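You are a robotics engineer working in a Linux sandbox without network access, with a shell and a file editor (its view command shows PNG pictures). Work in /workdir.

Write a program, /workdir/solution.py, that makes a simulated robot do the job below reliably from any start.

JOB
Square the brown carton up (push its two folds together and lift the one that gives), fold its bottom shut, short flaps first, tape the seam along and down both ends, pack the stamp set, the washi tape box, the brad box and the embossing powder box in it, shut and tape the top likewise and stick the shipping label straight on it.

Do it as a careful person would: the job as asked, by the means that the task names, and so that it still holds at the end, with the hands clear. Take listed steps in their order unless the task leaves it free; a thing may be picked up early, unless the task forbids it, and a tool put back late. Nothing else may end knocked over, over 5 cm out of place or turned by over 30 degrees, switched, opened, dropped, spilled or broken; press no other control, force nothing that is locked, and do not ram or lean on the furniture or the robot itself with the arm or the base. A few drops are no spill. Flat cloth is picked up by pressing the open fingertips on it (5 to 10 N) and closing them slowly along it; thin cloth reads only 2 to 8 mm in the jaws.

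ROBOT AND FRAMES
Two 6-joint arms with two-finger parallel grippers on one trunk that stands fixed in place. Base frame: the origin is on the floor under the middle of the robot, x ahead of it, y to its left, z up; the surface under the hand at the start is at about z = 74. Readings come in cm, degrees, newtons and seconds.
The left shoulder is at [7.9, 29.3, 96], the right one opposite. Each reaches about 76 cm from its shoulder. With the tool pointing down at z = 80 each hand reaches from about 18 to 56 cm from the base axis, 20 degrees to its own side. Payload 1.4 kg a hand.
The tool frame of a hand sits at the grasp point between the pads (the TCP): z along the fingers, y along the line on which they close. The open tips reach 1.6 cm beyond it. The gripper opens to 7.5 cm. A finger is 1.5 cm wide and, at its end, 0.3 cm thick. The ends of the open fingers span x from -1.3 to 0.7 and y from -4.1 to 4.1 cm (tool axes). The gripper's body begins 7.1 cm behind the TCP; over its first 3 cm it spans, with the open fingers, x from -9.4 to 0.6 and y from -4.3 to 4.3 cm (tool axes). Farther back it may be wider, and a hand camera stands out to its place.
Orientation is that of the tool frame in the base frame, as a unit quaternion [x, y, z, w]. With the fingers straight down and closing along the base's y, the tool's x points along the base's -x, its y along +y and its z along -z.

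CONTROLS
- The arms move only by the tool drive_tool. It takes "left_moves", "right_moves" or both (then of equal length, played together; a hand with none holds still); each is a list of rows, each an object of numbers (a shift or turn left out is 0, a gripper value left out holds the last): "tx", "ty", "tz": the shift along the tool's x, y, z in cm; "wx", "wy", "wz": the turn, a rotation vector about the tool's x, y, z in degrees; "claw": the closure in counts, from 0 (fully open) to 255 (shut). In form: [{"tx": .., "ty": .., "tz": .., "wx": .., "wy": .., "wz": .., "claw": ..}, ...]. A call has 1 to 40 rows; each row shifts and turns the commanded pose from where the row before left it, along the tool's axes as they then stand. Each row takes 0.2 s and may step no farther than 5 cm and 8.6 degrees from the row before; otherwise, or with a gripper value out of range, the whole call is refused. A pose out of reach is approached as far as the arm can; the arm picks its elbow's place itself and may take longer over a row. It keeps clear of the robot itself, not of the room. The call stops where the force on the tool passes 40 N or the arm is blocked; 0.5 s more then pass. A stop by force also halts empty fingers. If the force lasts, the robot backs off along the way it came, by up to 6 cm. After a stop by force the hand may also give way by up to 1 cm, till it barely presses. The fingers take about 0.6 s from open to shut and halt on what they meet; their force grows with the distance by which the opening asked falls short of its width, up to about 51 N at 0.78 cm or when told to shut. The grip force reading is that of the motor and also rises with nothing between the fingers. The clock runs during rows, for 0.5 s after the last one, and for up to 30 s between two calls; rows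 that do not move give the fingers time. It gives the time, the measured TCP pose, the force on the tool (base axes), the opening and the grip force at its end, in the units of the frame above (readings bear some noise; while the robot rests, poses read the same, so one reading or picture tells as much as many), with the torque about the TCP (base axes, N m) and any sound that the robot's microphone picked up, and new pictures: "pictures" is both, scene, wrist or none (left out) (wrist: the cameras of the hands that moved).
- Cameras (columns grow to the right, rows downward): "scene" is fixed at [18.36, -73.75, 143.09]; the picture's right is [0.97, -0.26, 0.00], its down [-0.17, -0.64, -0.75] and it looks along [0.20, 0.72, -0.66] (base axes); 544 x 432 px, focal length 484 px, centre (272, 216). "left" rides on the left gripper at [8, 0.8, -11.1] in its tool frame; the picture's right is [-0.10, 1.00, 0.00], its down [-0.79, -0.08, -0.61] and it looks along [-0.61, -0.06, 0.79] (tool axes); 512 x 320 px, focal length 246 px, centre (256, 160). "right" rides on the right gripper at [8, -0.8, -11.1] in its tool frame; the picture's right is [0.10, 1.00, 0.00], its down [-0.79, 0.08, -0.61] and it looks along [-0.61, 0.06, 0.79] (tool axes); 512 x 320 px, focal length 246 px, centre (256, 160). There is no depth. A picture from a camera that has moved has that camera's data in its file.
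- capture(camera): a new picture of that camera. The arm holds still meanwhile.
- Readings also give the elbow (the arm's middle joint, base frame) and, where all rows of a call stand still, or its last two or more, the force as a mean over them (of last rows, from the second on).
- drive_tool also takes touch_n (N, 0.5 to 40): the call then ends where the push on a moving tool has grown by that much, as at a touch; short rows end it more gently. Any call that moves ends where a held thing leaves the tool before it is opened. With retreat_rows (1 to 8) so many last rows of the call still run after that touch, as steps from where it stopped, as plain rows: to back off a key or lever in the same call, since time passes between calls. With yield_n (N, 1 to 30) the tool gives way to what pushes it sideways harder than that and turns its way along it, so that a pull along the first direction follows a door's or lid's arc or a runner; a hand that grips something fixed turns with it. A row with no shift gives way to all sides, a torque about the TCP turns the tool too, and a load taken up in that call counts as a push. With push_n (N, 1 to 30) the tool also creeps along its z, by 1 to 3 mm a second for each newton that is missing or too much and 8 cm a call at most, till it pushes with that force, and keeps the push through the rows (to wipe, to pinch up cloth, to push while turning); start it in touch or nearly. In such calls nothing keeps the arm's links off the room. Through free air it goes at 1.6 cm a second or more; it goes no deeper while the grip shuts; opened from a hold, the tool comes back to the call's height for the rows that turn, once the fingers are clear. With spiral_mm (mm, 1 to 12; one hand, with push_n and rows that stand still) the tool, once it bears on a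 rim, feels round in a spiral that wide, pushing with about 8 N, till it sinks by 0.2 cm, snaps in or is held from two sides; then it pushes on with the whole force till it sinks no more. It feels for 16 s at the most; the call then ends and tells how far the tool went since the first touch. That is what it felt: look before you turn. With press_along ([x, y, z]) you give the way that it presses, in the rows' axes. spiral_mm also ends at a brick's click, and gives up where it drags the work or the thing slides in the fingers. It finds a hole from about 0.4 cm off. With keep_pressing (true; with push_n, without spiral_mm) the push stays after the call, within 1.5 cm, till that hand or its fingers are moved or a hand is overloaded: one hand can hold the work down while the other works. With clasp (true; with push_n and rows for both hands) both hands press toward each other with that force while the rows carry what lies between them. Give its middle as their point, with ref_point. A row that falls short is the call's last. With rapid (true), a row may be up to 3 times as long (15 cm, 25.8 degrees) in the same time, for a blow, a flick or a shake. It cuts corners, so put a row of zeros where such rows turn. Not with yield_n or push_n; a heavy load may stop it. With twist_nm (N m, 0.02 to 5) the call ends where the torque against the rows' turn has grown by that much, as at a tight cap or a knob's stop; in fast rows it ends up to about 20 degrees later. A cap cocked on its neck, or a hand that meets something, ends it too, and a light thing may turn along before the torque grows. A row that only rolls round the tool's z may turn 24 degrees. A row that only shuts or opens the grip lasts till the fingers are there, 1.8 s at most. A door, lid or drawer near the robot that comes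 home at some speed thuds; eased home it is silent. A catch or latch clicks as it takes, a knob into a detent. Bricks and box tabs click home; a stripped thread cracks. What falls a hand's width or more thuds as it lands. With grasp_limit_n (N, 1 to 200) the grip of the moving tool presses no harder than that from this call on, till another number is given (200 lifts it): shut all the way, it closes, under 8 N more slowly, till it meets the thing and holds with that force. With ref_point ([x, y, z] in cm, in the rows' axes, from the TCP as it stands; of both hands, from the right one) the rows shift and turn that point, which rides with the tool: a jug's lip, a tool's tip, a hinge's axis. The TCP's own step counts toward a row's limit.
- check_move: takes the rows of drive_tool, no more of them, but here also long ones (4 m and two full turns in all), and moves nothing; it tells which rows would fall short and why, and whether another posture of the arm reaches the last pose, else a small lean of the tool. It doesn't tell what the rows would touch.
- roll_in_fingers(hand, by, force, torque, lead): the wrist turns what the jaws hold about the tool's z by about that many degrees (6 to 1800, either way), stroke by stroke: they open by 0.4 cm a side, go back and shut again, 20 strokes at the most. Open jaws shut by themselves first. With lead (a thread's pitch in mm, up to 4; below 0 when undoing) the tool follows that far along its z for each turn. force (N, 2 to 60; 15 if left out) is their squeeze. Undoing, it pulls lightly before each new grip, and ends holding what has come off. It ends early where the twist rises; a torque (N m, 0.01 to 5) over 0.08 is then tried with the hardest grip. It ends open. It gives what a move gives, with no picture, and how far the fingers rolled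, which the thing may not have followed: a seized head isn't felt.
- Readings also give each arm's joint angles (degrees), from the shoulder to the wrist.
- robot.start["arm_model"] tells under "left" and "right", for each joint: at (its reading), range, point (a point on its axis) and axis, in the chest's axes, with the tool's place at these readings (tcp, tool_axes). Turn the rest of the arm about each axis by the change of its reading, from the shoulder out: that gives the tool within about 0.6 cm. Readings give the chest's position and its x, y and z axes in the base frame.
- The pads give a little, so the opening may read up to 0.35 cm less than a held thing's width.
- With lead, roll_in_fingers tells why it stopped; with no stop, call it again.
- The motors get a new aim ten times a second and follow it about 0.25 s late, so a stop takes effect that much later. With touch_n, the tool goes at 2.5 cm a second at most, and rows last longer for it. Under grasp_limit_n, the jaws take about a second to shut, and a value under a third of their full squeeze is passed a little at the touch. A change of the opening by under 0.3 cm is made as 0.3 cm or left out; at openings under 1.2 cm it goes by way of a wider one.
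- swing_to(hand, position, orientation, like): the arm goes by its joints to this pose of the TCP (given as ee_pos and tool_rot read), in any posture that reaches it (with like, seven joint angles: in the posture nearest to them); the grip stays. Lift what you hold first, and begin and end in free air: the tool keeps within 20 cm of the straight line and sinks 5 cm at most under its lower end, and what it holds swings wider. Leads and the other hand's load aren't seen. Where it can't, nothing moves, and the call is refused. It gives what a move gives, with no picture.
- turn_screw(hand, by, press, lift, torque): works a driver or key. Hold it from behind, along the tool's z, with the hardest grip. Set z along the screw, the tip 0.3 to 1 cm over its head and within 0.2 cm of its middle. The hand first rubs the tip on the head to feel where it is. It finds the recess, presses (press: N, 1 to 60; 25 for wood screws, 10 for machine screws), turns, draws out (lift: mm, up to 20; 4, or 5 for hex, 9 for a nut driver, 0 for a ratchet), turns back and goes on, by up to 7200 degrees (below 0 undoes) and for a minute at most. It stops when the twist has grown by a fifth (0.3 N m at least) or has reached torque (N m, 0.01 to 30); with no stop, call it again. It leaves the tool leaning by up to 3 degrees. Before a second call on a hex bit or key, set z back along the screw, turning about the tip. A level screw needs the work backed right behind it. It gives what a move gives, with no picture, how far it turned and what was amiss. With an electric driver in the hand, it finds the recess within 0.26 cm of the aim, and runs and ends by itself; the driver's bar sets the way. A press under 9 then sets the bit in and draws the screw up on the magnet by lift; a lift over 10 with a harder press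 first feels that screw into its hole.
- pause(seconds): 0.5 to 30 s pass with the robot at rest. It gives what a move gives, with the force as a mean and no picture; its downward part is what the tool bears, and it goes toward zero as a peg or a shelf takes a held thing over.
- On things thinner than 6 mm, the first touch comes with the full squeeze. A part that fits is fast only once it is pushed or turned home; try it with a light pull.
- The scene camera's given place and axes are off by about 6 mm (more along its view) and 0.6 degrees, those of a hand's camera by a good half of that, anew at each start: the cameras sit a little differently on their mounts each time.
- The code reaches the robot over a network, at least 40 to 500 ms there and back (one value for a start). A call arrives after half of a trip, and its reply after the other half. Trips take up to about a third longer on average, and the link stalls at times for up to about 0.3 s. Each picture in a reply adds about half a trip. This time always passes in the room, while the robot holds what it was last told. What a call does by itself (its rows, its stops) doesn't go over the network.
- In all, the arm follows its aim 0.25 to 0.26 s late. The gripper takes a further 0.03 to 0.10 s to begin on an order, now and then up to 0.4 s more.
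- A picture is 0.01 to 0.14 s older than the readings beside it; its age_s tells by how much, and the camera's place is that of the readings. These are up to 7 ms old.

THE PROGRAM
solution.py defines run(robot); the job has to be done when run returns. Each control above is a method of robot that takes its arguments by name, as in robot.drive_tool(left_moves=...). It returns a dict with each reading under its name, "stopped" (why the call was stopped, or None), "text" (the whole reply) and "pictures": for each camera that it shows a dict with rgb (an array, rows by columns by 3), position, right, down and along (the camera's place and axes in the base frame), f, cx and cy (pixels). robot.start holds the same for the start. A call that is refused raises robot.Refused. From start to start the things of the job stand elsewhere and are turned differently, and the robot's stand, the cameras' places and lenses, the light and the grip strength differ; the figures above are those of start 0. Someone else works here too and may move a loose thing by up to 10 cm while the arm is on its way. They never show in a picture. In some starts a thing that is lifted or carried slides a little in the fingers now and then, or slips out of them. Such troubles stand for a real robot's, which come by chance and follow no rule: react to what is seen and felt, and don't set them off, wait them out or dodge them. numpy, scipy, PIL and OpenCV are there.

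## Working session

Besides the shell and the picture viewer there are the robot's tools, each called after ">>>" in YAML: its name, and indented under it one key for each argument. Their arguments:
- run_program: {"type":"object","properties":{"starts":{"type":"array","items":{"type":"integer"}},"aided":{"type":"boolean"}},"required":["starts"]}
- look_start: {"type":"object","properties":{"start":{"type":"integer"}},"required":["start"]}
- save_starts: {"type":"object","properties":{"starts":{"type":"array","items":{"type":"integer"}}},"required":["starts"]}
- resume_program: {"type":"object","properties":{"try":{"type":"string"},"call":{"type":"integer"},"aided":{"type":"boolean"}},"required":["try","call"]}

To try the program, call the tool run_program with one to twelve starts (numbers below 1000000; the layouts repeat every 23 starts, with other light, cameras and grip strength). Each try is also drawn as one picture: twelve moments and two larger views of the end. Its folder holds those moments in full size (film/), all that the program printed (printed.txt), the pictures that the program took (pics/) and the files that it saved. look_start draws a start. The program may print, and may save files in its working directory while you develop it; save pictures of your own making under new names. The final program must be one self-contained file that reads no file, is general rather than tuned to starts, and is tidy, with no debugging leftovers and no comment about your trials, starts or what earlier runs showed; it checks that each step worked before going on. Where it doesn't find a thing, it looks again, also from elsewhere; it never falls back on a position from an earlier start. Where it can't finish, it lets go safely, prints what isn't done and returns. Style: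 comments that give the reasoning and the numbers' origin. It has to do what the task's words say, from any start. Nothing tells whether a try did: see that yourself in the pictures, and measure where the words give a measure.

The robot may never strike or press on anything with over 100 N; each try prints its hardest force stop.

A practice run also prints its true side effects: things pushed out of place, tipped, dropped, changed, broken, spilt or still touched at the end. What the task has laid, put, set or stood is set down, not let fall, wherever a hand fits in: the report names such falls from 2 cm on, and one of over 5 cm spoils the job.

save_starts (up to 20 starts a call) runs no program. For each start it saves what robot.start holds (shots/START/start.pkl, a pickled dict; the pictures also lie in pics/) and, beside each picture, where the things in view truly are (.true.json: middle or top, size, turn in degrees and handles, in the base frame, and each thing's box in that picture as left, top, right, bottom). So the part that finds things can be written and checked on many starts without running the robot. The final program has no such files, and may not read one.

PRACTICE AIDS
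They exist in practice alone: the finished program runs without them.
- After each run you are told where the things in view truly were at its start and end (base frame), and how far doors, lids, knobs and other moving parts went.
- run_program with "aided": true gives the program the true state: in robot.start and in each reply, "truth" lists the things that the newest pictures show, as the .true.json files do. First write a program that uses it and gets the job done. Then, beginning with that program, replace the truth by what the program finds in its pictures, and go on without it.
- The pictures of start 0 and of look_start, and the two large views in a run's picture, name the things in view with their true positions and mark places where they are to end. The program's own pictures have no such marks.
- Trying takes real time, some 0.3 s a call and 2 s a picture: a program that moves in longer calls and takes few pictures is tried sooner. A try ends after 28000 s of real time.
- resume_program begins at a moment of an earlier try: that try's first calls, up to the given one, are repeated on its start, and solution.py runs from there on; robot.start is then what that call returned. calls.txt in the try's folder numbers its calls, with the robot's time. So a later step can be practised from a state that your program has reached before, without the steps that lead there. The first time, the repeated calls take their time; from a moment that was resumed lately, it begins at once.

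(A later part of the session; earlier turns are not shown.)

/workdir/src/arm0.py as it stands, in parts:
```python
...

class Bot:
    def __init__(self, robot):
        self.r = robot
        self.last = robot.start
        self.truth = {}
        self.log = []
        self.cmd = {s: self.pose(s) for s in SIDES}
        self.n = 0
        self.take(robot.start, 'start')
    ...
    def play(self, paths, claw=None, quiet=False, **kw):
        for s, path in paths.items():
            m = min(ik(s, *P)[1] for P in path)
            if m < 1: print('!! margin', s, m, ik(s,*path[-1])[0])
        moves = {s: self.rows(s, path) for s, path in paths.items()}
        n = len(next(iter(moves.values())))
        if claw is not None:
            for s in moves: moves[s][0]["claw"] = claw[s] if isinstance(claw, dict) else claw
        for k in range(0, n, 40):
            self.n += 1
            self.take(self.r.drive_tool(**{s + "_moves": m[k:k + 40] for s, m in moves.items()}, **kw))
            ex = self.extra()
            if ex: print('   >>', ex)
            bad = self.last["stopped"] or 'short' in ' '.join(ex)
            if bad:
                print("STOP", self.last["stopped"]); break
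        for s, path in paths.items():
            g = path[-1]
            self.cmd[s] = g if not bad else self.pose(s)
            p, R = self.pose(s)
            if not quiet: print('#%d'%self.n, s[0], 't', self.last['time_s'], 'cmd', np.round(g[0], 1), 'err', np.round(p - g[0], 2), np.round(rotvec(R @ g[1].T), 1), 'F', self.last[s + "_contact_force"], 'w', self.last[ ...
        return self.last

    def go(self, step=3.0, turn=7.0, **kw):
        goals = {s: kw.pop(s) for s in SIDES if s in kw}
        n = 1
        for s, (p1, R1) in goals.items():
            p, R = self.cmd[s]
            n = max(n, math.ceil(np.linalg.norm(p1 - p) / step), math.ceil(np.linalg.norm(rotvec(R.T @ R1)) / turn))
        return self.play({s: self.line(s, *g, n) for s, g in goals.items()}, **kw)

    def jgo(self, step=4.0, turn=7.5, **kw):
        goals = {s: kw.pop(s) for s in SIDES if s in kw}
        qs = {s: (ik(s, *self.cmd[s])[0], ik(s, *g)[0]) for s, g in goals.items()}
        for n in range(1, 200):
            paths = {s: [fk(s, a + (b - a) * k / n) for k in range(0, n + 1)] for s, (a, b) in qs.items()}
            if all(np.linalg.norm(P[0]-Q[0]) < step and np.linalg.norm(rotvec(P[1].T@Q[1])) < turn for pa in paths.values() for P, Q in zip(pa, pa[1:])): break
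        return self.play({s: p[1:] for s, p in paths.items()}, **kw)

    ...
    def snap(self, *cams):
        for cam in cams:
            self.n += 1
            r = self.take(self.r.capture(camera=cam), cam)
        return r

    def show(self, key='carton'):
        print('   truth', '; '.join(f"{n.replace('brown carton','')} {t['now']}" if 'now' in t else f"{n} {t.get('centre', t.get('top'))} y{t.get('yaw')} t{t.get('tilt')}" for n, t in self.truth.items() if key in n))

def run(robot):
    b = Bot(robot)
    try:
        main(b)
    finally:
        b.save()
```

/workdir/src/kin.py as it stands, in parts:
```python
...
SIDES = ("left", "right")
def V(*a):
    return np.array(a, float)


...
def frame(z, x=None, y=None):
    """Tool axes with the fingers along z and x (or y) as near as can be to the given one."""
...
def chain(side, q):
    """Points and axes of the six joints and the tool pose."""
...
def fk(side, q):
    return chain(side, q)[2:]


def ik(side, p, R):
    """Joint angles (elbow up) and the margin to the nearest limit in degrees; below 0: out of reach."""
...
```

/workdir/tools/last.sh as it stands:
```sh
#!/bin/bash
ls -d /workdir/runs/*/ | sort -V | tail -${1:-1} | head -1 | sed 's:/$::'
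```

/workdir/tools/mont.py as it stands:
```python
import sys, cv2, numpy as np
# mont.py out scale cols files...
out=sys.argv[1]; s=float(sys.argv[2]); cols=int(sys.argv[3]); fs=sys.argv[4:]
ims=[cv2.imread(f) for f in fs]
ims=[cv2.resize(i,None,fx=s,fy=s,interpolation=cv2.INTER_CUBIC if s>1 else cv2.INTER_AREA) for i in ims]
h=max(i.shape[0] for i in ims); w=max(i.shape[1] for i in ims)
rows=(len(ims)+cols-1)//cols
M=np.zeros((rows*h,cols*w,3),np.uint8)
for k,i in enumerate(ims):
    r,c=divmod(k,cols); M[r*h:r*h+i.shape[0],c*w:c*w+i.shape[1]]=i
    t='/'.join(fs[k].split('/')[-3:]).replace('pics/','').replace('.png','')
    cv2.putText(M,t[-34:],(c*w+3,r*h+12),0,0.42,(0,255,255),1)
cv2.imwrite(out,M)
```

View /workdir/v/a.png

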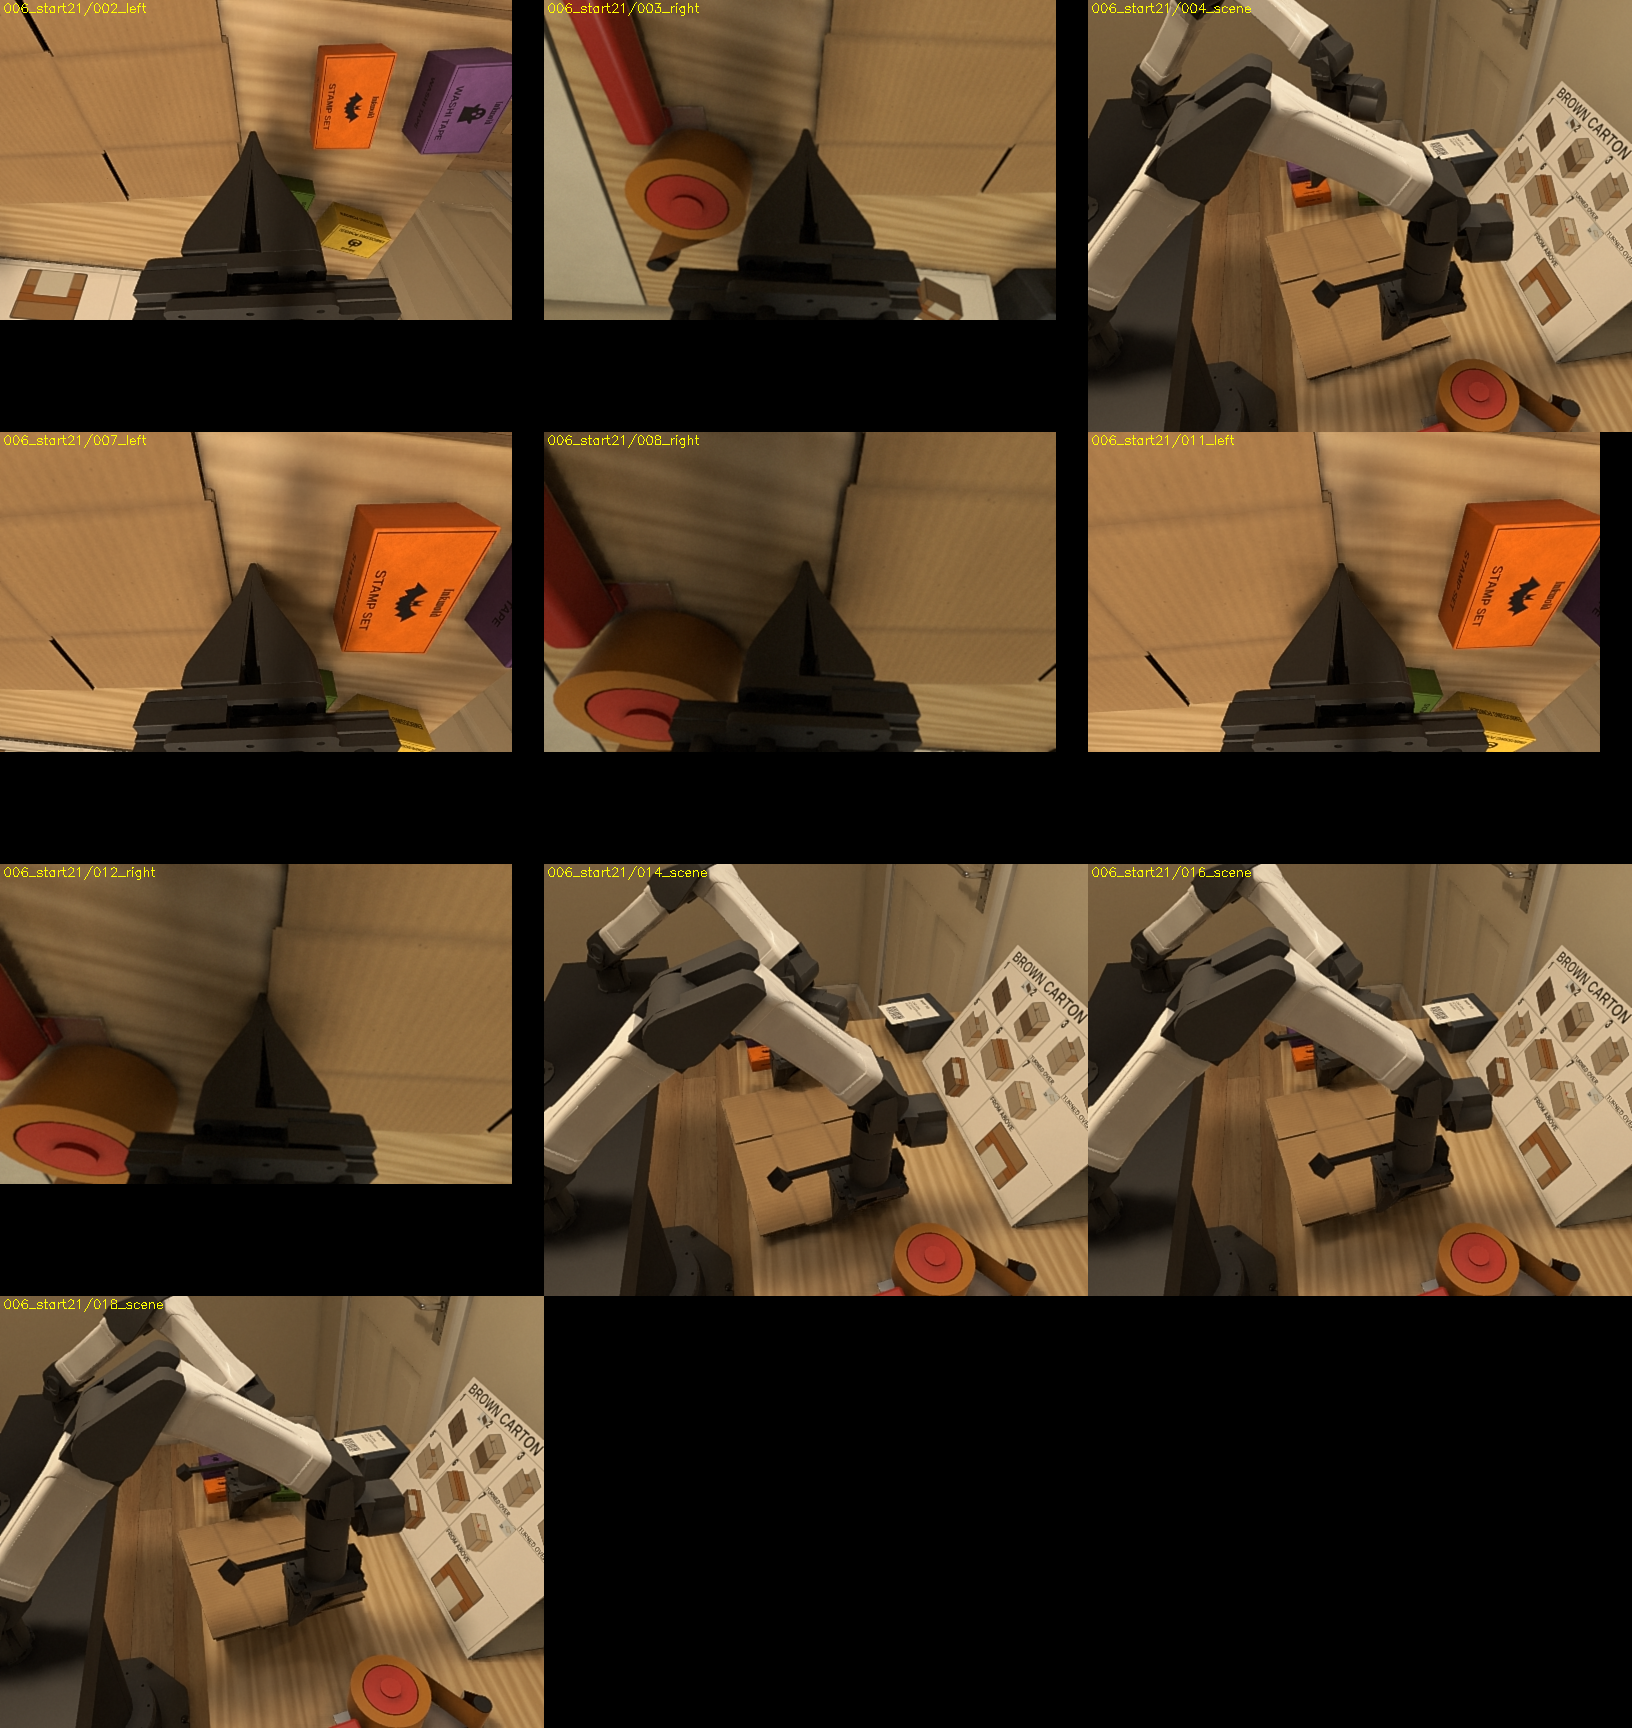

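```bash
cd /workdir; cat > tools/stiff.py <<'E'
import sys,pickle; sys.path.insert(0,'src')
from kin import *
np.set_printoptions(precision=2,suppress=True,linewidth=200)
def jac(s,q):
    pts,ax,p,R=chain(s,q)
    return np.vstack([np.cross(ax,(p-pts)/100).T,ax.T])
L=pickle.load(open(sys.argv[1]+'/log.pkl','rb'))
for s in SIDES:
    D=[];T=[]
    for a,b in zip(L,L[1:]):
        r=a['r']
        if 'left_ee_pos' not in r: continue
        q=np.array(r[s+'_joint angles'])[[0,1,3,4,5,6]]
        qc=ik(s,*b['cmd'][s])[0]
        tau=jac(s,q).T@np.r_[r[s+'_contact_force'],r[s+'_wrist_torque']]
        print(s,a['n'],qc-q,tau)
        D.append(np.radians(qc-q));T.append(tau)
    D=np.array(D);T=np.array(T); print('K',-(D*T).sum(0)/(D*D).sum(0))
E
python3 tools/stiff.py runs/006_start21
```

```text
left 0 [-0.08  0.06 -0.05  0.05 -0.11  0.  ] [ 0.06 -0.05  0.16  0.17 -0.01 -0.03]
left 1 [ 0.35  0.55 -0.44 -0.51  0.3   0.85] [ 0.23  0.59  1.61  1.24 -0.01 -0.2 ]
left 5 [ 0.25  0.67  0.72 -0.69  0.3   0.65] [-0.49 -0.4   0.21  0.43  0.15 -0.09]
left 6 [ 0.15  0.66  0.44 -0.4   0.3   0.55] [-0.02 -0.15 -0.31 -0.18 -0.    0.01]
left 9 [ 1.34  1.48 -1.42 -2.76 -2.    1.84] [-1.55  0.12  1.47  1.38  0.63 -0.36]
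left 12 [ 1.24  1.38 -1.22 -2.96 -2.3   1.64] [-1.32  0.03  1.21  1.18  0.5  -0.26]
left 14 [ 1.24  1.38 -1.22 -2.96 -2.3   1.64] [-1.9  -0.28  1.25  1.38  0.79 -0.39]
left 16 [ 1.24  1.28 -1.22 -3.06 -2.3   1.64] [-1.43  0.09  1.5   1.41  0.62 -0.36]
left 18 [ 1.14  1.28 -1.12 -3.06 -2.4   1.64] [-1.27 -0.02  1.4   1.34  0.56 -0.36]
left 20 [ 0.95  0.62  0.78 -5.4  -3.3   1.48] [-1.61 -2.17 -0.94  0.18  0.53 -0.17]
left 22 [ 1.39  1.    0.36 -5.33 -2.44  1.86] [-1.76 -2.21 -0.44  0.43  0.31 -0.28]
left 24 [ 1.62  1.23 -0.05 -5.09 -1.96  2.05] [-2.59 -2.48 -0.47  0.3   0.29 -0.27]
left 26 [ 1.7   1.55 -0.25 -5.28 -1.96  2.01] [-2.41 -1.51  0.5   0.6   0.19 -0.17]
left 28 [ 0.7  -1.52 -0.36 -1.9  -2.94  1.11] [-1.4   1.28  0.89  0.25  0.83 -0.24]
K [77.11 34.92 62.87 10.41 12.46  9.41]
right 0 [ 0.03  0.02 -0.03  0.09  0.   -0.03] [ 0.25 -0.    0.06  0.05 -0.16  0.03]
right 1 [-0.22  0.47 -0.26 -0.41 -0.2  -0.72] [-0.03  0.45  1.23  0.94 -0.06  0.11]
right 5 [-0.22  0.42  0.93 -0.55 -0.2  -0.72] [ 0.06 -0.18 -0.01  0.12  0.01  0.02]
right 6 [-0.22  0.49  0.9  -0.78 -0.2  -0.72] [ 0.13 -0.2  -0.22 -0.09 -0.1   0.05]
right 9 [ 1.47 -0.47  0.9   0.07 -2.6   1.57] [-1.48 -0.59 -0.9  -0.51  0.63 -0.22]
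right 12 [ 1.55 -1.   -0.26  1.36 -2.9   1.75] [-1.42 -0.07 -0.48 -0.43  0.65 -0.21]
right 14 [ 1.8  -0.82 -0.66  1.58 -3.6   2.  ] [-1.73  0.49  0.08 -0.27  0.73 -0.27]
right 16 [ 2.37 -0.49 -0.15  1.23 -5.4   2.57] [-2.36  0.39  0.15 -0.12  1.02 -0.33]
right 18 [ 3.12 -0.03 -0.35  1.08 -8.4   3.32] [-3.81 -0.59 -0.37 -0.    1.75 -0.56]
right 20 [  3.51   0.43  -0.1    0.07 -13.7    3.82] [-4.53 -1.08 -0.17  0.55  2.3  -0.63]
right 22 [  4.88   1.17   0.24  -0.58 -18.67   5.17] [-6.42 -2.04 -1.09  0.31  3.16 -0.89]
right 24 [  5.89   1.92   0.99  -1.63 -22.22   6.11] [-7.76 -2.84 -1.59  0.4   3.86 -1.04]
right 26 [  7.22   2.41   2.13  -0.49 -25.93   7.28] [-9.23 -4.47 -3.31 -0.33  4.44 -1.24]
right 28 [ 0.93  0.86 -0.33  0.81 -5.28  0.64] [-1.23 -0.24  0.44  0.61  0.65 -0.12]
K [72.35 76.86 65.56  8.15  9.9   9.46]
```

```bash
cd /workdir; cat >> src/kin.py <<'E'


STIFF = V(80, 80, 80, 10, 10, 10)  # N m per radian


def loaded(side, pose, *pushes):
    """The command that holds the tool at the pose while it exerts these (force, point) pairs."""
    q = ik(side, *pose)[0]
    pts, axes, _, _ = chain(side, q)
    tau = sum(np.cross(axes, (at - pts) / 100) @ f for f, at in pushes)
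    return fk(side, q + np.degrees(tau / STIFF))
E
cat > exp/e4.py <<'E'

def main(b):
    c=b.truth['brown carton']; C=V(*c['centre']); C[2]=74; a=np.radians(c['yaw']); d=V(np.cos(a),np.sin(a),0); e=np.cross(Z,d)
    R0=frame(-Z,x=-e)
    def tip(p,R): return (p-1.6*R[:,2]+0.3*R[:,0],R)
    def tilt(t): return frame(-Z*np.cos(np.radians(t))+d*np.sin(np.radians(t)),x=-e)
    def P(s,p,R,f): return loaded(s,tip(p,R),(f,p))
    Lf=C-10*d; Rf=C+24*d
    b.jgo(left=tip(Lf-2*d+8*Z,R0), right=tip(Rf+2*d+8*Z,R0), claw=255)
    for tl in (0,15,30):
        print('TILT',tl)
        RL,RR=tilt(tl),tilt(-tl)
        b.go(left=tip(Lf-1.2*d+2*Z,RL), right=tip(Rf+1.2*d+2*Z,RR), step=1.5,quiet=True)
        b.go(left=P('left',Lf-1.2*d,RL,-4*Z), right=P('right',Rf+1.2*d,RR,-4*Z), step=0.7,quiet=True)
        for F in (4,15,30):
            b.go(left=P('left',Lf-.3*d,RL,-4*Z+F*d), right=P('right',Rf+.3*d,RR,-3*Z-F*d), step=1,turn=3)
            b.snap('scene'); b.show('right wall')
        for h in (1,3,6):
            b.go(left=P('left',Lf-.3*d,RL,-4*Z+F*d), right=P('right',Rf+.3*d+h*Z,RR,F*h/34*Z-F*d), step=1,turn=3)
            b.snap('scene'); b.show('right wall'); print(b.truth['brown carton']['centre'],b.truth['brown carton']['tilt'])
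        if b.truth['brown carton right wall']['now']>3: break
        b.go(left=P('left',Lf-.3*d,RL,-4*Z+5*d), right=P('right',Rf+.3*d,RR,-3*Z-5*d), step=1,turn=3,quiet=True)
        b.go(left=tip(Lf-1.5*d+.5*Z,RL), right=tip(Rf+1.5*d+.5*Z,RR), step=1.5,quiet=True)
        b.snap('scene'); c=b.truth['brown carton']; C=V(*c['centre']); C[2]=74; a=np.radians(c['yaw']); d=V(np.cos(a),np.sin(a),0); e=np.cross(Z,d);Lf=C-10*d; Rf=C+24*d
E
cat src/kin.py src/arm0.py exp/e4.py > solution.py
```

```text
(no output)
```

>>> run_program:
  starts: [13]
  aided: true

```text
start 13: the program ran to its end; ended at 83 s after 52 calls; force stops 3, the hardest at 40 N; side effects: tape gun was pushed out of place; picture: runs/007_start13/film.png
truly, at the start (base frame, cm): brown carton middle [36.8, -6.3, 74.2], turned -91.0 degrees; stamp set middle [31.6, 10.8, 75.5], turned -42.0 degrees; brown carton inside top [32.6, -6.2, 81.3], turned -91.0 degrees; washi tape box middle [28.4, 20.3, 75.9], turned 1.0 degrees; brad box middle [46.5, 8.0, 75.2], turned 86.0 degrees; embossing powder box middle [46.3, 18.0, 75.7], turned 12.0 degrees; shipping label middle [56.2, 17.2, 81.5], turned -87.0 degrees; brown carton left bottom flap middle [28.9, -3.1, 74.8], turned to 0.0 degrees (shut 90.0, open 0.0); brown carton front bottom flap middle [28.4, -6.1, 74.2], turned to 0.0 degrees (shut 90.0, open 0.0); brown carton back bottom flap middle [28.1, -20.1, 75.1], turned to 0.0 degrees (shut 90.0, open 0.0); brown carton left wall middle [36.9, -3.3, 74.8], turned to 2.0 degrees (shut 90.0, open 0.0); brown carton right bottom flap middle [28.4, -23.1, 74.4], turned to -0.0 degrees (shut 90.0, open 0.0); brown carton back wall middle [36.5, -20.3, 75.1], turned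 to 178.0 degrees (shut 90.0, open 0.0); brown carton right wall middle [36.4, -23.3, 74.4], turned to 2.0 degrees (shut 90.0, open 0.0); brown carton left top flap middle [44.9, -3.5, 74.8], turned to 0.0 degrees (shut 90.0, open 0.0); brown carton front top flap middle [45.2, -6.5, 74.2], turned to 0.0 degrees (shut 90.0, open 0.0)
truly, at the end (base frame, cm): brown carton middle [32.5, -39.8, 74.2], turned -168.0 degrees; stamp set middle [31.6, 10.8, 75.5], turned -42.0 degrees; brown carton inside top [31.6, -35.7, 81.3], turned -168.0 degrees; washi tape box middle [28.4, 20.3, 75.9], turned 1.0 degrees; brad box middle [46.5, 8.0, 75.2], turned 86.0 degrees; embossing powder box middle [46.3, 18.0, 75.7], turned 12.0 degrees; shipping label middle [56.2, 17.2, 81.5], turned -87.0 degrees; brown carton back wall middle [18.9, -42.8, 75.1], turned to 178.0 degrees (shut 90.0, open 0.0); brown carton back top flap middle [20.7, -51.0, 75.0], turned to 0.5 degrees (shut 90.0, open 0.0); brown carton left wall middle [35.5, -39.1, 74.8], turned to 2.0 degrees (shut 90.0, open 0.0); brown carton front top flap middle [34.4, -48.0, 74.2], turned to 0.2 degrees (shut 90.0, open 0.0); brown carton back bottom flap middle [17.1, -34.6, 75.1], turned to -1.0 degrees (shut 90.0, open 0.0); brown carton left top flap middle [37.2, -46.9, 74.9], turned to -0.7 degrees (shut 90.0, open 0.0); brown carton front bottom flap middle [30.7, -31.6, 74.2], turned to 0.8 degrees (shut 90.0, open 0.0); brown carton left bottom flap middle [33.8, -31.3, 74.8], turned to -0.7 degrees (shut 90.0, open 0.0); red tape gun middle [45.2, -56.0, 76.9], turned -8.0 degrees
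truly, parts that move: brown carton left bottom flap turns from 90 (shut) to 0 (open) degrees: 0 at the start, -1.1 to 0 on the way, -0.7 at the end; brown carton front bottom flap turns from 90 (shut) to 0 (open) degrees: 0 at the start, 0 to 1.4 on the way, 0.8 at the end; brown carton back bottom flap turns from 90 (shut) to 0 (open) degrees: 0 at the start, -1.4 to 0.2 on the way, -1 at the end; brown carton left wall turns from 90 (shut) to 0 (open) degrees: 2 at the start, 2 to 2 on the way, 2 at the end; brown carton right bottom flap turns from 90 (shut) to 0 (open) degrees: -0 at the start, -0 to -0 on the way, -0 at the end; brown carton back wall turns from 90 (shut) to 0 (open) degrees: 178 at the start, 178 to 178 on the way, 178 at the end; brown carton right wall turns from 90 (shut) to 0 (open) degrees: 2 at the start, 2 to 2 on the way, 2 at the end; brown carton left top flap turns from 90 (shut) to 0 (open) degrees: 0 at the start, -2.7 to 0 on the way, -0.7 at the end
w 0.0 q [59 87 26 66 35 -4]
#42 r t 73.7 cmd [ 26.8 -40.1  81.2] err [ 0.02 -1.   -0.42] [-3.1 -0.4  0.3] F [-0.2, -1.5, -0.1] w 0.0 q [-58  42 116  54  40 -22]
   truth  right wall 2.0
!! margin left -2.396840706008618 [58.84 90.2  14.21 70.83 34.81 -5.08]
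   >> ['stops so far: 4, the hardest at 40 N']
#44 l t 75.4 cmd [ 20.7 -20.3  78.1] err [-1.45  1.89 -2.82] [5.9 3.5 0.5] F [-8.4, 12.2, 0.7] w 0.0 q [59 87 28 66 35 -4]
#44 r t 75.4 cmd [ 27.2 -40.   83.2] err [-0.4  -0.38 -0.81] [-1.5  0.7  0.7] F [-0.8, -0.6, -1.3] w 0.0 q [-58  41 116  58  39 -22]
   truth  right wall 2.0
[32.5, -39.8, 74.2] 0
!! margin left -2.396840706008618 [58.84 90.2  14.21 70.83 34.81 -5.08]
   >> ['stops so far: 4, the hardest at 40 N']
#46 l t 77.1 cmd [ 20.7 -20.3  78.1] err [-1.45  1.89 -2.82] [5.9 3.5 0.5] F [-9.2, 12.6, 1.2] w 0.0 q [59 87 28 66 35 -4]
#46 r t 77.1 cmd [ 27.4 -40.1  85.6] err [-0.35 -0.24 -0.89] [-1.6  0.5  0.7] F [0.3, -0.3, 0.3] w 0.0 q [-57  37 116  62  38 -22]
   truth  right wall 2.0
[32.5, -39.8, 74.2] 0
!! margin left -2.396840706008618 [58.84 90.2  14.21 70.83 34.81 -5.08]
   >> ['stops so far: 4, the hardest at 40 N']
#48 l t 79.2 cmd [ 20.7 -20.3  78.1] err [-1.46  1.89 -2.81] [5.9 3.5 0.5] F [-9.1, 13.1, 1.2] w 0.0 q [59 87 28 66 35 -4]
#48 r t 79.2 cmd [ 27.7 -40.3  89.3] err [-0.23 -0.21 -0.71] [-1.2  0.5  0.6] F [0.0, -1.2, -0.5] w 0.0 q [-57  32 114  70  37 -21]
   truth  right wall 2.0
[32.5, -39.8, 74.2] 0
!! margin left -2.385731590049602 [47.48 90.69 14.71 74.95 57.84  7.  ]
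   >> ['stops so far: 5, the hardest at 40 N', 'stopped in row 2 (left hand): the force on the tool passed its limit at 40 N (the readings are from after the stop); the commanded pose is now the measured one']
STOP stopped in row 2 (left hand): the force on the tool passed its limit at 40 N (the readings are from after the stop); the commanded pose is now the measured one
!! margin left -113.58385682881465 [44.2  88.54 13.76 74.14 60.19  7.15]
   >> ["left hand out of reach, approached as far as the arm can: row 2 (row 2: the arm can't take that pose from this posture; short by 1.5 cm and 2.0 degrees)", 'stops so far: 6, the hardest at 40 N', 'stopped in row 3 (left hand): the force on the tool passed its limit at 40 N (the readings are from after the stop); the commanded pose is now the measured one']
STOP stopped in row 3 (left hand): the force on the tool passed its limit at 40 N (the readings are from after the stop); the commanded pose is now the measured one
```

```bash
cd /workdir; R=$(tools/last.sh); head -50 $R/printed.txt | cut -c1-150
```

```text
#1 l t 2.5 cmd [36.7  5.7 83.6] err [-0.21  0.06  0.47] [-0.3  0.2 -0.1] F [-1.8, 2.7, 0.1] w 0.0 q [35 39 84 57 90 34]
#1 r t 2.5 cmd [ 36.  -32.3  83.6] err [ 0.25 -0.03  0.52] [-0.5 -0.7 -0. ] F [0.0, 1.3, 0.7] w 0.0 q [ -4  23 109  47  90  -3]
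TILT 0
#4 l t 7.6 cmd [37.   1.8 75.1] err [-0.09  1.55  0.46] [2.6 0.7 0. ] F [1.1, 1.8, 1.0] w 0.0 q [37 50 86 43 89 36]
#4 r t 7.6 cmd [ 35.9 -28.8  75.2] err [ 0.19 -0.46  0.36] [-0.9 -0.7  0.1] F [-1.4, -1.8, 0.5] w 0.0 q [  0  34 116  29  87   0]
   truth  right wall 2.0
#6 l t 10.3 cmd [38.1 -5.1 77.4] err [-1.08  8.06 -1.77] [17.1  3.3  1.6] F [0.6, 13.1, 1.6] w 0.0 q [37 50 86 42 89 36]
#6 r t 10.3 cmd [ 35.7 -24.1  75.9] err [ 0.28 -4.92 -0.25] [-11.7  -1.1   0.4] F [-1.1, -12.7, 0.5] w 0.0 q [  0  34 116  30  86   0]
   truth  right wall 2.0
   >> ['stops so far: 1', 'stopped in row 11 (left hand): the arm was blocked (hand on something outside); the commanded pose is now the measured one'
STOP stopped in row 11 (left hand): the arm was blocked (hand on something outside); the commanded pose is now the measured one
#8 l t 14.2 cmd [ 38.  -13.6  82.9] err [-1.71 17.52 -7.18] [41.2  5.1  5.2] F [0.3, 1.1, 0.7] w 0.0 q [38 50 86 45 92 35]
#8 r t 14.2 cmd [ 34.9 -18.1  77.9] err [  0.67 -11.95  -2.28] [-30.1  -3.2   2.4] F [0.1, -0.8, -0.4] w 0.0 q [  0  34 116  31  89  -1]
   truth  right wall 2.0
   >> ['stops so far: 2', 'stopped in row 20 (right hand): the arm was blocked (hand on something outside); the commanded pose is now the measured one
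STOP stopped in row 20 (right hand): the arm was blocked (hand on something outside); the commanded pose is now the measured one
#10 l t 19.7 cmd [ 38.  -13.6  82.9] err [-1.02 17.52 -7.08] [39.7  4.1  6.2] F [0.0, 0.8, 0.6] w 0.0 q [37 49 87 43 91 35]
#10 r t 19.7 cmd [ 35.1 -18.1  79.4] err [ -0.01 -11.72  -2.77] [-29.2  -1.1   1.6] F [-0.7, 0.9, -0.1] w 0.0 q [ -1  33 115  34  88   0]
   truth  right wall 2.0
[37.1, -5.3, 74.2] 0
   >> ['stops so far: 2']
#12 l t 24.7 cmd [ 38.  -13.6  82.9] err [ 1.32 -0.26  1.26] [-3.6 -1.2  1.9] F [-3.8, 3.2, -0.1] w 0.0 q [42 47 82 14 64 44]
#12 r t 24.7 cmd [ 35.2 -18.1  81.7] err [-0.02  0.45  0.24] [ 2.8  0.7 -1.1] F [0.4, 0.0, -1.4] w 0.0 q [  5  30 114  36  56   8]
   truth  right wall 2.0
[38.2, -17.6, 74.2] 0
   >> ['stops so far: 2']
#14 l t 26.6 cmd [ 38.  -13.6  82.9] err [ 1.31 -0.36  1.36] [-3.8 -1.2  1.8] F [-1.6, 1.2, 0.9] w 0.0 q [42 47 82 14 64 45]
#14 r t 26.6 cmd [ 35.2 -18.1  85.1] err [0.16 0.4  0.07] [ 2.9  0.6 -1.1] F [1.0, -0.6, -1.2] w 0.0 q [  5  26 111  43  56   8]
   truth  right wall 2.0
[38.2, -17.6, 74.2] 0
   >> ['stops so far: 2']
   >> ['stops so far: 2']
TILT 15
   >> ['stops so far: 2']
   >> ['stops so far: 2']
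   >> ['stops so far: 2']
#21 l t 39.3 cmd [ 35.9 -10.4  75.2] err [ 1.22 -0.96  1.36] [-3.7 -1.2  1.6] F [-1.6, 2.1, 1.0] w 0.0 q [46 56 76 30 79 55]
#21 r t 39.3 cmd [ 39.  -41.9  75.1] err [ 1.1  -1.56  1.78] [-1.4 -3.6 -1.1] F [-0.6, -4.6, 13.7] w 0.0 q [-25  49  86  53  74 -32]
   truth  right wall 2.0
   >> ['stops so far: 2']
#23 l t 42.3 cmd [ 37.4 -17.3  79.8] err [ 1.17  2.77 -1.57] [4.2 1.5 3.9] F [-2.7, 7.7, -0.8] w 0.0 q [46 56 75 22 76 57]
#23 r t 42.3 cmd [ 36.5 -36.2  76.5] err [ 1.04 -0.71  0.71] [ 0.1 -3.7 -1.4] F [0.1, -3.4, 5.7] w 0.0 q [-22  51  88  60  63 -30]
   truth  right wall 2.0
   >> ['stops so far: 3', 'stopped in row 12 (left hand): the arm was blocked (hand on something outside); the commanded pose is now the measured one'
STOP stopped in row 12 (left hand): the arm was blocked (hand on something outside); the commanded pose is now the measured one
#25 l t 46.3 cmd [ 37.4 -25.   88.6] err [ 3.2   4.08 -5.13] [8.2 1.6 7.7] F [-0.3, 0.3, -0.2] w 0.0 q [48 56 73  6 72 60]
#25 r t 46.3 cmd [ 33.9 -29.5  80.2] err [-0.52  0.08  1.71] [ 2.8  2.2 -1.6] F [-0.3, -0.4, 0.5] w 0.0 q [-19  54  90  77  49 -27]
   truth  right wall 2.0
   >> ['stops so far: 3']
#27 l t 49.0 cmd [ 37.4 -25.   88.6] err [-0.09  0.4  -0.96] [ 0.4  0.8 -0.1] F [0.4, -0.5, -1.1] w 0.0 q [51 54 71  2 65 60]
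```

```bash
cd /workdir; python3 - <<'E'
s=open('src/arm0.py').read()
s=s.replace("""            if ex: print('   >>', ex)
            bad = self.last["stopped"] or 'short' in ' '.join(ex)
            if bad:
                print("STOP", self.last["stopped"]); break""","""            ex = [e for e in ex if not e.startswith('stops so far')]
            if ex: print('   >>', ex)
            bad = self.last["stopped"] or 'short' in ' '.join(ex)
            if bad:
                if 'touch_n' not in kw: raise Abort()
                break""")
s=s.replace("class Bot:","class Abort(Exception): pass\n\nclass Bot:")
s=s.replace("""        main(b)
    finally:""","""        main(b)
    except Abort:
        print('ABORT'); b.snap('scene','left','right')
    finally:
        print(' '*1500)""")
open('src/arm0.py','w').write(s)
E
cat > exp/e4.py <<'E'

def main(b):
    def loc():
        c=b.truth['brown carton']; C=V(*c['centre']); C[2]=74; a=np.radians(c['yaw']); d=V(np.cos(a),np.sin(a),0); return C,d,np.cross(Z,d)
    C,d,e=loc()
    def tip(p,R): return (p-1.6*R[:,2]+0.3*R[:,0],R)
    def tilt(t): return frame(-Z*np.cos(np.radians(t))+d*np.sin(np.radians(t)),x=-e)
    def P(s,p,R,f): return loaded(s,tip(p,R),(f,p))
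    Lf=C-10*d; Rf=C+24*d
    Rl=frame(-Z*0.7-d*0.7,x=-Z)
    b.jgo(right=tip(Rf+1*d+8*Z,Rl),claw=0); b.go(right=tip(Rf+2*d+1.2*Z-3*e,Rl)); b.snap('right'); b.go(right=tip(Rf+1*d+8*Z,Rl))
    b.jgo(left=tip(Lf-2*d+8*Z,tilt(20)), right=tip(Rf+2*d+8*Z,tilt(-20)), claw=255)
    for tl,tr,hr in ((20,20,0),(35,45,0),(35,45,0.7),(45,60,0.5),(20,60,0)):
        print('TILT',tl,tr,hr)
        RL,RR=tilt(tl),tilt(-tr)
        b.go(left=tip(Lf-1.2*d+2*Z,RL), right=tip(Rf+1.2*d+2*Z,RR), step=1.5,quiet=True)
        b.go(left=P('left',Lf-1.2*d,RL,-4*Z), right=P('right',Rf+1.2*d+hr*Z,RR,-3*Z), step=0.7,quiet=True)
        for F in (4,18):
            b.go(left=P('left',Lf-.1*d,RL,-4*Z+F*d), right=P('right',Rf+.1*d+hr*Z,RR,-2*Z-F*d), step=1,turn=3,quiet=F<5)
        b.snap('left','right'); b.show('right wall')
        for h in (3,):
            b.go(left=P('left',Lf-.3*d,RL,-4*Z+F*d), right=P('right',Rf+.3*d+h*Z,RR,F*h/34*Z-F*d), step=.5,turn=3)
            b.snap('left','right'); b.show('right wall'); print(b.truth['brown carton']['centre'],b.truth['brown carton']['tilt'])
        if b.truth['brown carton right wall']['now']>3: break
        b.go(left=P('left',Lf-.3*d,RL,-4*Z+5*d), right=P('right',Rf+.3*d,RR,-3*Z-5*d), step=1,turn=3,quiet=True)
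        b.go(left=tip(Lf-1.5*d+.5*Z,RL), right=tip(Rf+1.5*d+.5*Z,RR), step=1.5,quiet=True)
        b.snap('left'); C,d,e=loc();Lf=C-10*d; Rf=C+24*d
E
cat src/kin.py src/arm0.py exp/e4.py > solution.py
```

```text
(no output)
```

>>> run_program:
  starts: [16]
  aided: true

```text
start 16: the program ran to its end; ended at 14 s after 9 calls; force stops 0; side effects: none; picture: runs/008_start16/film.png
truly, at the start (base frame, cm): brown carton middle [48.6, -15.3, 74.2], turned -118.0 degrees; stamp set middle [40.2, 1.9, 75.5], turned -114.0 degrees; brown carton inside top [44.8, -13.3, 81.3], turned -118.0 degrees; washi tape box middle [37.3, 11.6, 75.9], turned 2.0 degrees; brad box middle [53.1, 1.6, 75.2], turned -144.0 degrees; embossing powder box middle [52.2, 10.7, 75.7], turned -10.0 degrees; shipping label middle [64.6, 6.6, 81.5], turned -85.0 degrees; brown carton back bottom flap middle [34.6, -23.8, 75.1], turned to 0.0 degrees (shut 90.0, open 0.0); brown carton right bottom flap middle [33.6, -26.6, 74.4], turned to -0.0 degrees (shut 90.0, open 0.0); brown carton front bottom flap middle [41.1, -11.4, 74.2], turned to 0.0 degrees (shut 90.0, open 0.0); brown carton left bottom flap middle [42.9, -8.9, 74.8], turned to 0.0 degrees (shut 90.0, open 0.0); brown carton back wall middle [42.1, -27.7, 75.1], turned to 178.0 degrees (shut 90.0, open 0.0); brown carton right wall middle [40.6, -30.4, 74.4], turned to 2.0 degrees (shut 90.0, open 0.0); brown carton left wall middle [50.0, -12.6, 74.8], turned to 2.0 degrees (shut 90.0, open 0.0); brown carton back top flap middle [49.5, -31.6, 75.1], turned to 0.0 degrees (shut 90.0, open 0.0); brown carton right top flap middle [47.7, -34.1, 74.4], turned to -0.0 degrees (shut 90.0,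 open 0.0)
truly, at the end (base frame, cm): stamp set middle [40.2, 1.9, 75.5], turned -114.0 degrees; brown carton inside top [44.8, -13.3, 81.3], turned -118.0 degrees; brad box middle [53.1, 1.6, 75.2], turned -144.0 degrees; embossing powder box middle [52.2, 10.7, 75.7], turned -10.0 degrees; shipping label middle [64.6, 6.6, 81.5], turned -85.0 degrees; brown carton left bottom flap middle [42.9, -8.9, 74.8], turned to 0.0 degrees (shut 90.0, open 0.0); brown carton right wall middle [40.6, -30.4, 74.4], turned to 2.0 degrees (shut 90.0, open 0.0); brown carton front bottom flap middle [41.1, -11.4, 74.2], turned to 0.0 degrees (shut 90.0, open 0.0); brown carton back wall middle [42.1, -27.7, 75.1], turned to 178.0 degrees (shut 90.0, open 0.0); brown carton right bottom flap middle [33.6, -26.6, 74.4], turned to -0.0 degrees (shut 90.0, open 0.0); brown carton right top flap middle [47.7, -34.1, 74.4], turned to -0.0 degrees (shut 90.0, open 0.0); brown carton left wall middle [50.0, -12.6, 74.8], turned to 2.0 degrees (shut 90.0, open 0.0); brown carton back bottom flap middle [34.6, -23.8, 75.1], turned to 0.0 degrees (shut 90.0, open 0.0); brown carton back top flap middle [49.5, -31.6, 75.1], turned to 0.0 degrees (shut 90.0, open 0.0); red tape gun middle [47.4, -51.9, 76.9], turned 10.0 degrees; brown carton left top flap middle [57.0, -16.4, 74.8], turned to 0.0 degrees (shut 90.0, open 0.0)
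truly, parts that move: brown carton back bottom flap turns from 90 (shut) to 0 (open) degrees: 0 at the start, 0 to 0 on the way, 0 at the end; brown carton right bottom flap turns from 90 (shut) to 0 (open) degrees: -0 at the start, -0 to -0 on the way, -0 at the end; brown carton front bottom flap turns from 90 (shut) to 0 (open) degrees: 0 at the start, 0 to 0 on the way, 0 at the end; brown carton left bottom flap turns from 90 (shut) to 0 (open) degrees: 0 at the start, 0 to 0 on the way, 0 at the end; brown carton back wall turns from 90 (shut) to 0 (open) degrees: 178 at the start, 178 to 178 on the way, 178 at the end; brown carton right wall turns from 90 (shut) to 0 (open) degrees: 2 at the start, 2 to 2 on the way, 2 at the end; brown carton left wall turns from 90 (shut) to 0 (open) degrees: 2 at the start, 2 to 2 on the way, 2 at the end; brown carton back top flap turns from 90 (shut) to 0 (open) degrees: 0 at the start, 0 to 0 on the way, 0 at the end
#1 r t 3.5 cmd [ 36.2 -38.6  82.9] err [ 0.11 -0.09  0.18] [-0.9  0.2  0. ] F [2.1, -0.4, 0.6] w 7.5 q [-31  20 121  42  46 -95]
#2 r t 5.0 cmd [ 33.1 -38.   76.1] err [0.15 0.   0.24] [-0.7  0.1  0.1] F [0.5, 0.7, 1.4] w 7.5 q [-34  28 131  26  46 -98]
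#4 r t 7.1 cmd [ 36.2 -38.6  82.9] err [-0.47 -0.03 -0.76] [-0.2  0.9 -0. ] F [-1.0, -0.1, -1.0] w 7.5 q [-32  21 122  41  46 -95]
!! margin left -2.3999999999999204 [29.6  80.19 13.76 85.46 70.01  1.71]
#5 l t 11.2 cmd [45.5  0.9 81.8] err [-0.03  0.13  0.7 ] [ 0.  -0.6 -0.2] F [2.7, -1.5, 0.7] w 0.0 q [30 75 22 81 70  2]
#5 r t 11.2 cmd [ 35.9 -38.6  83.5] err [-0.1  -0.    0.15] [ 0.1 -0.6  0. ] F [-0.5, -0.7, -0.6] w 0.0 q [-27  25 111  44  70   1]
TILT 20 20 0
!! margin left -78.13940205290783 [30.33 85.75 13.76 79.64 70.02  2.48]
   >> ['left hand out of reach, approached as far as the arm can: row 1 (row 1: joint 4 at its end (1 is at the shoulder); short by 1.2 cm and 0.0 degrees)']
ABORT
```

```bash
cd /workdir; R=$(tools/last.sh); head -50 $R/printed.txt | cut -c1-150; ls $R/pics | grep png | tr '\n' ' '
```

```text
#1 r t 3.5 cmd [ 36.2 -38.6  82.9] err [ 0.11 -0.09  0.18] [-0.9  0.2  0. ] F [2.1, -0.4, 0.6] w 7.5 q [-31  20 121  42  46 -95]
#2 r t 5.0 cmd [ 33.1 -38.   76.1] err [0.15 0.   0.24] [-0.7  0.1  0.1] F [0.5, 0.7, 1.4] w 7.5 q [-34  28 131  26  46 -98]
#4 r t 7.1 cmd [ 36.2 -38.6  82.9] err [-0.47 -0.03 -0.76] [-0.2  0.9 -0. ] F [-1.0, -0.1, -1.0] w 7.5 q [-32  21 122  41  46 -95]
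!! margin left -2.3999999999999204 [29.6  80.19 13.76 85.46 70.01  1.71]
#5 l t 11.2 cmd [45.5  0.9 81.8] err [-0.03  0.13  0.7 ] [ 0.  -0.6 -0.2] F [2.7, -1.5, 0.7] w 0.0 q [30 75 22 81 70  2]
#5 r t 11.2 cmd [ 35.9 -38.6  83.5] err [-0.1  -0.    0.15] [ 0.1 -0.6  0. ] F [-0.5, -0.7, -0.6] w 0.0 q [-27  25 111  44  70   1]
TILT 20 20 0
!! margin left -78.13940205290783 [30.33 85.75 13.76 79.64 70.02  2.48]
   >> ['left hand out of reach, approached as far as the arm can: row 1 (row 1: joint 4 at its end (1 is at the shoulder); short by 1.2 cm and 0.0 deg
ABORT
                                                                                                                                                      
000_left.png 000_right.png 000_scene.png 004_right.png 009_scene.png 010_left.png 011_right.png 
```

```bash
cd /workdir; sed -i 's/    def tilt(t): return frame(-Z\*np.cos(np.radians(t))+d\*np.sin(np.radians(t)),x=-e)/    def tilt(t): return frame(-Z*np.cos(np.radians(t))+d*np.sin(np.radians(t))+0.5*e*(t>0),x=-e)/' exp/e4.py; sed -i '/Rl=frame/d;/b.jgo(right=tip(Rf+1/d' exp/e4.py; cat src/kin.py src/arm0.py exp/e4.py > solution.py; python3 tools/mont.py v/a.png 2.2 1 runs/008_start16/pics/004_right.png
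```

```text
(no output)
```

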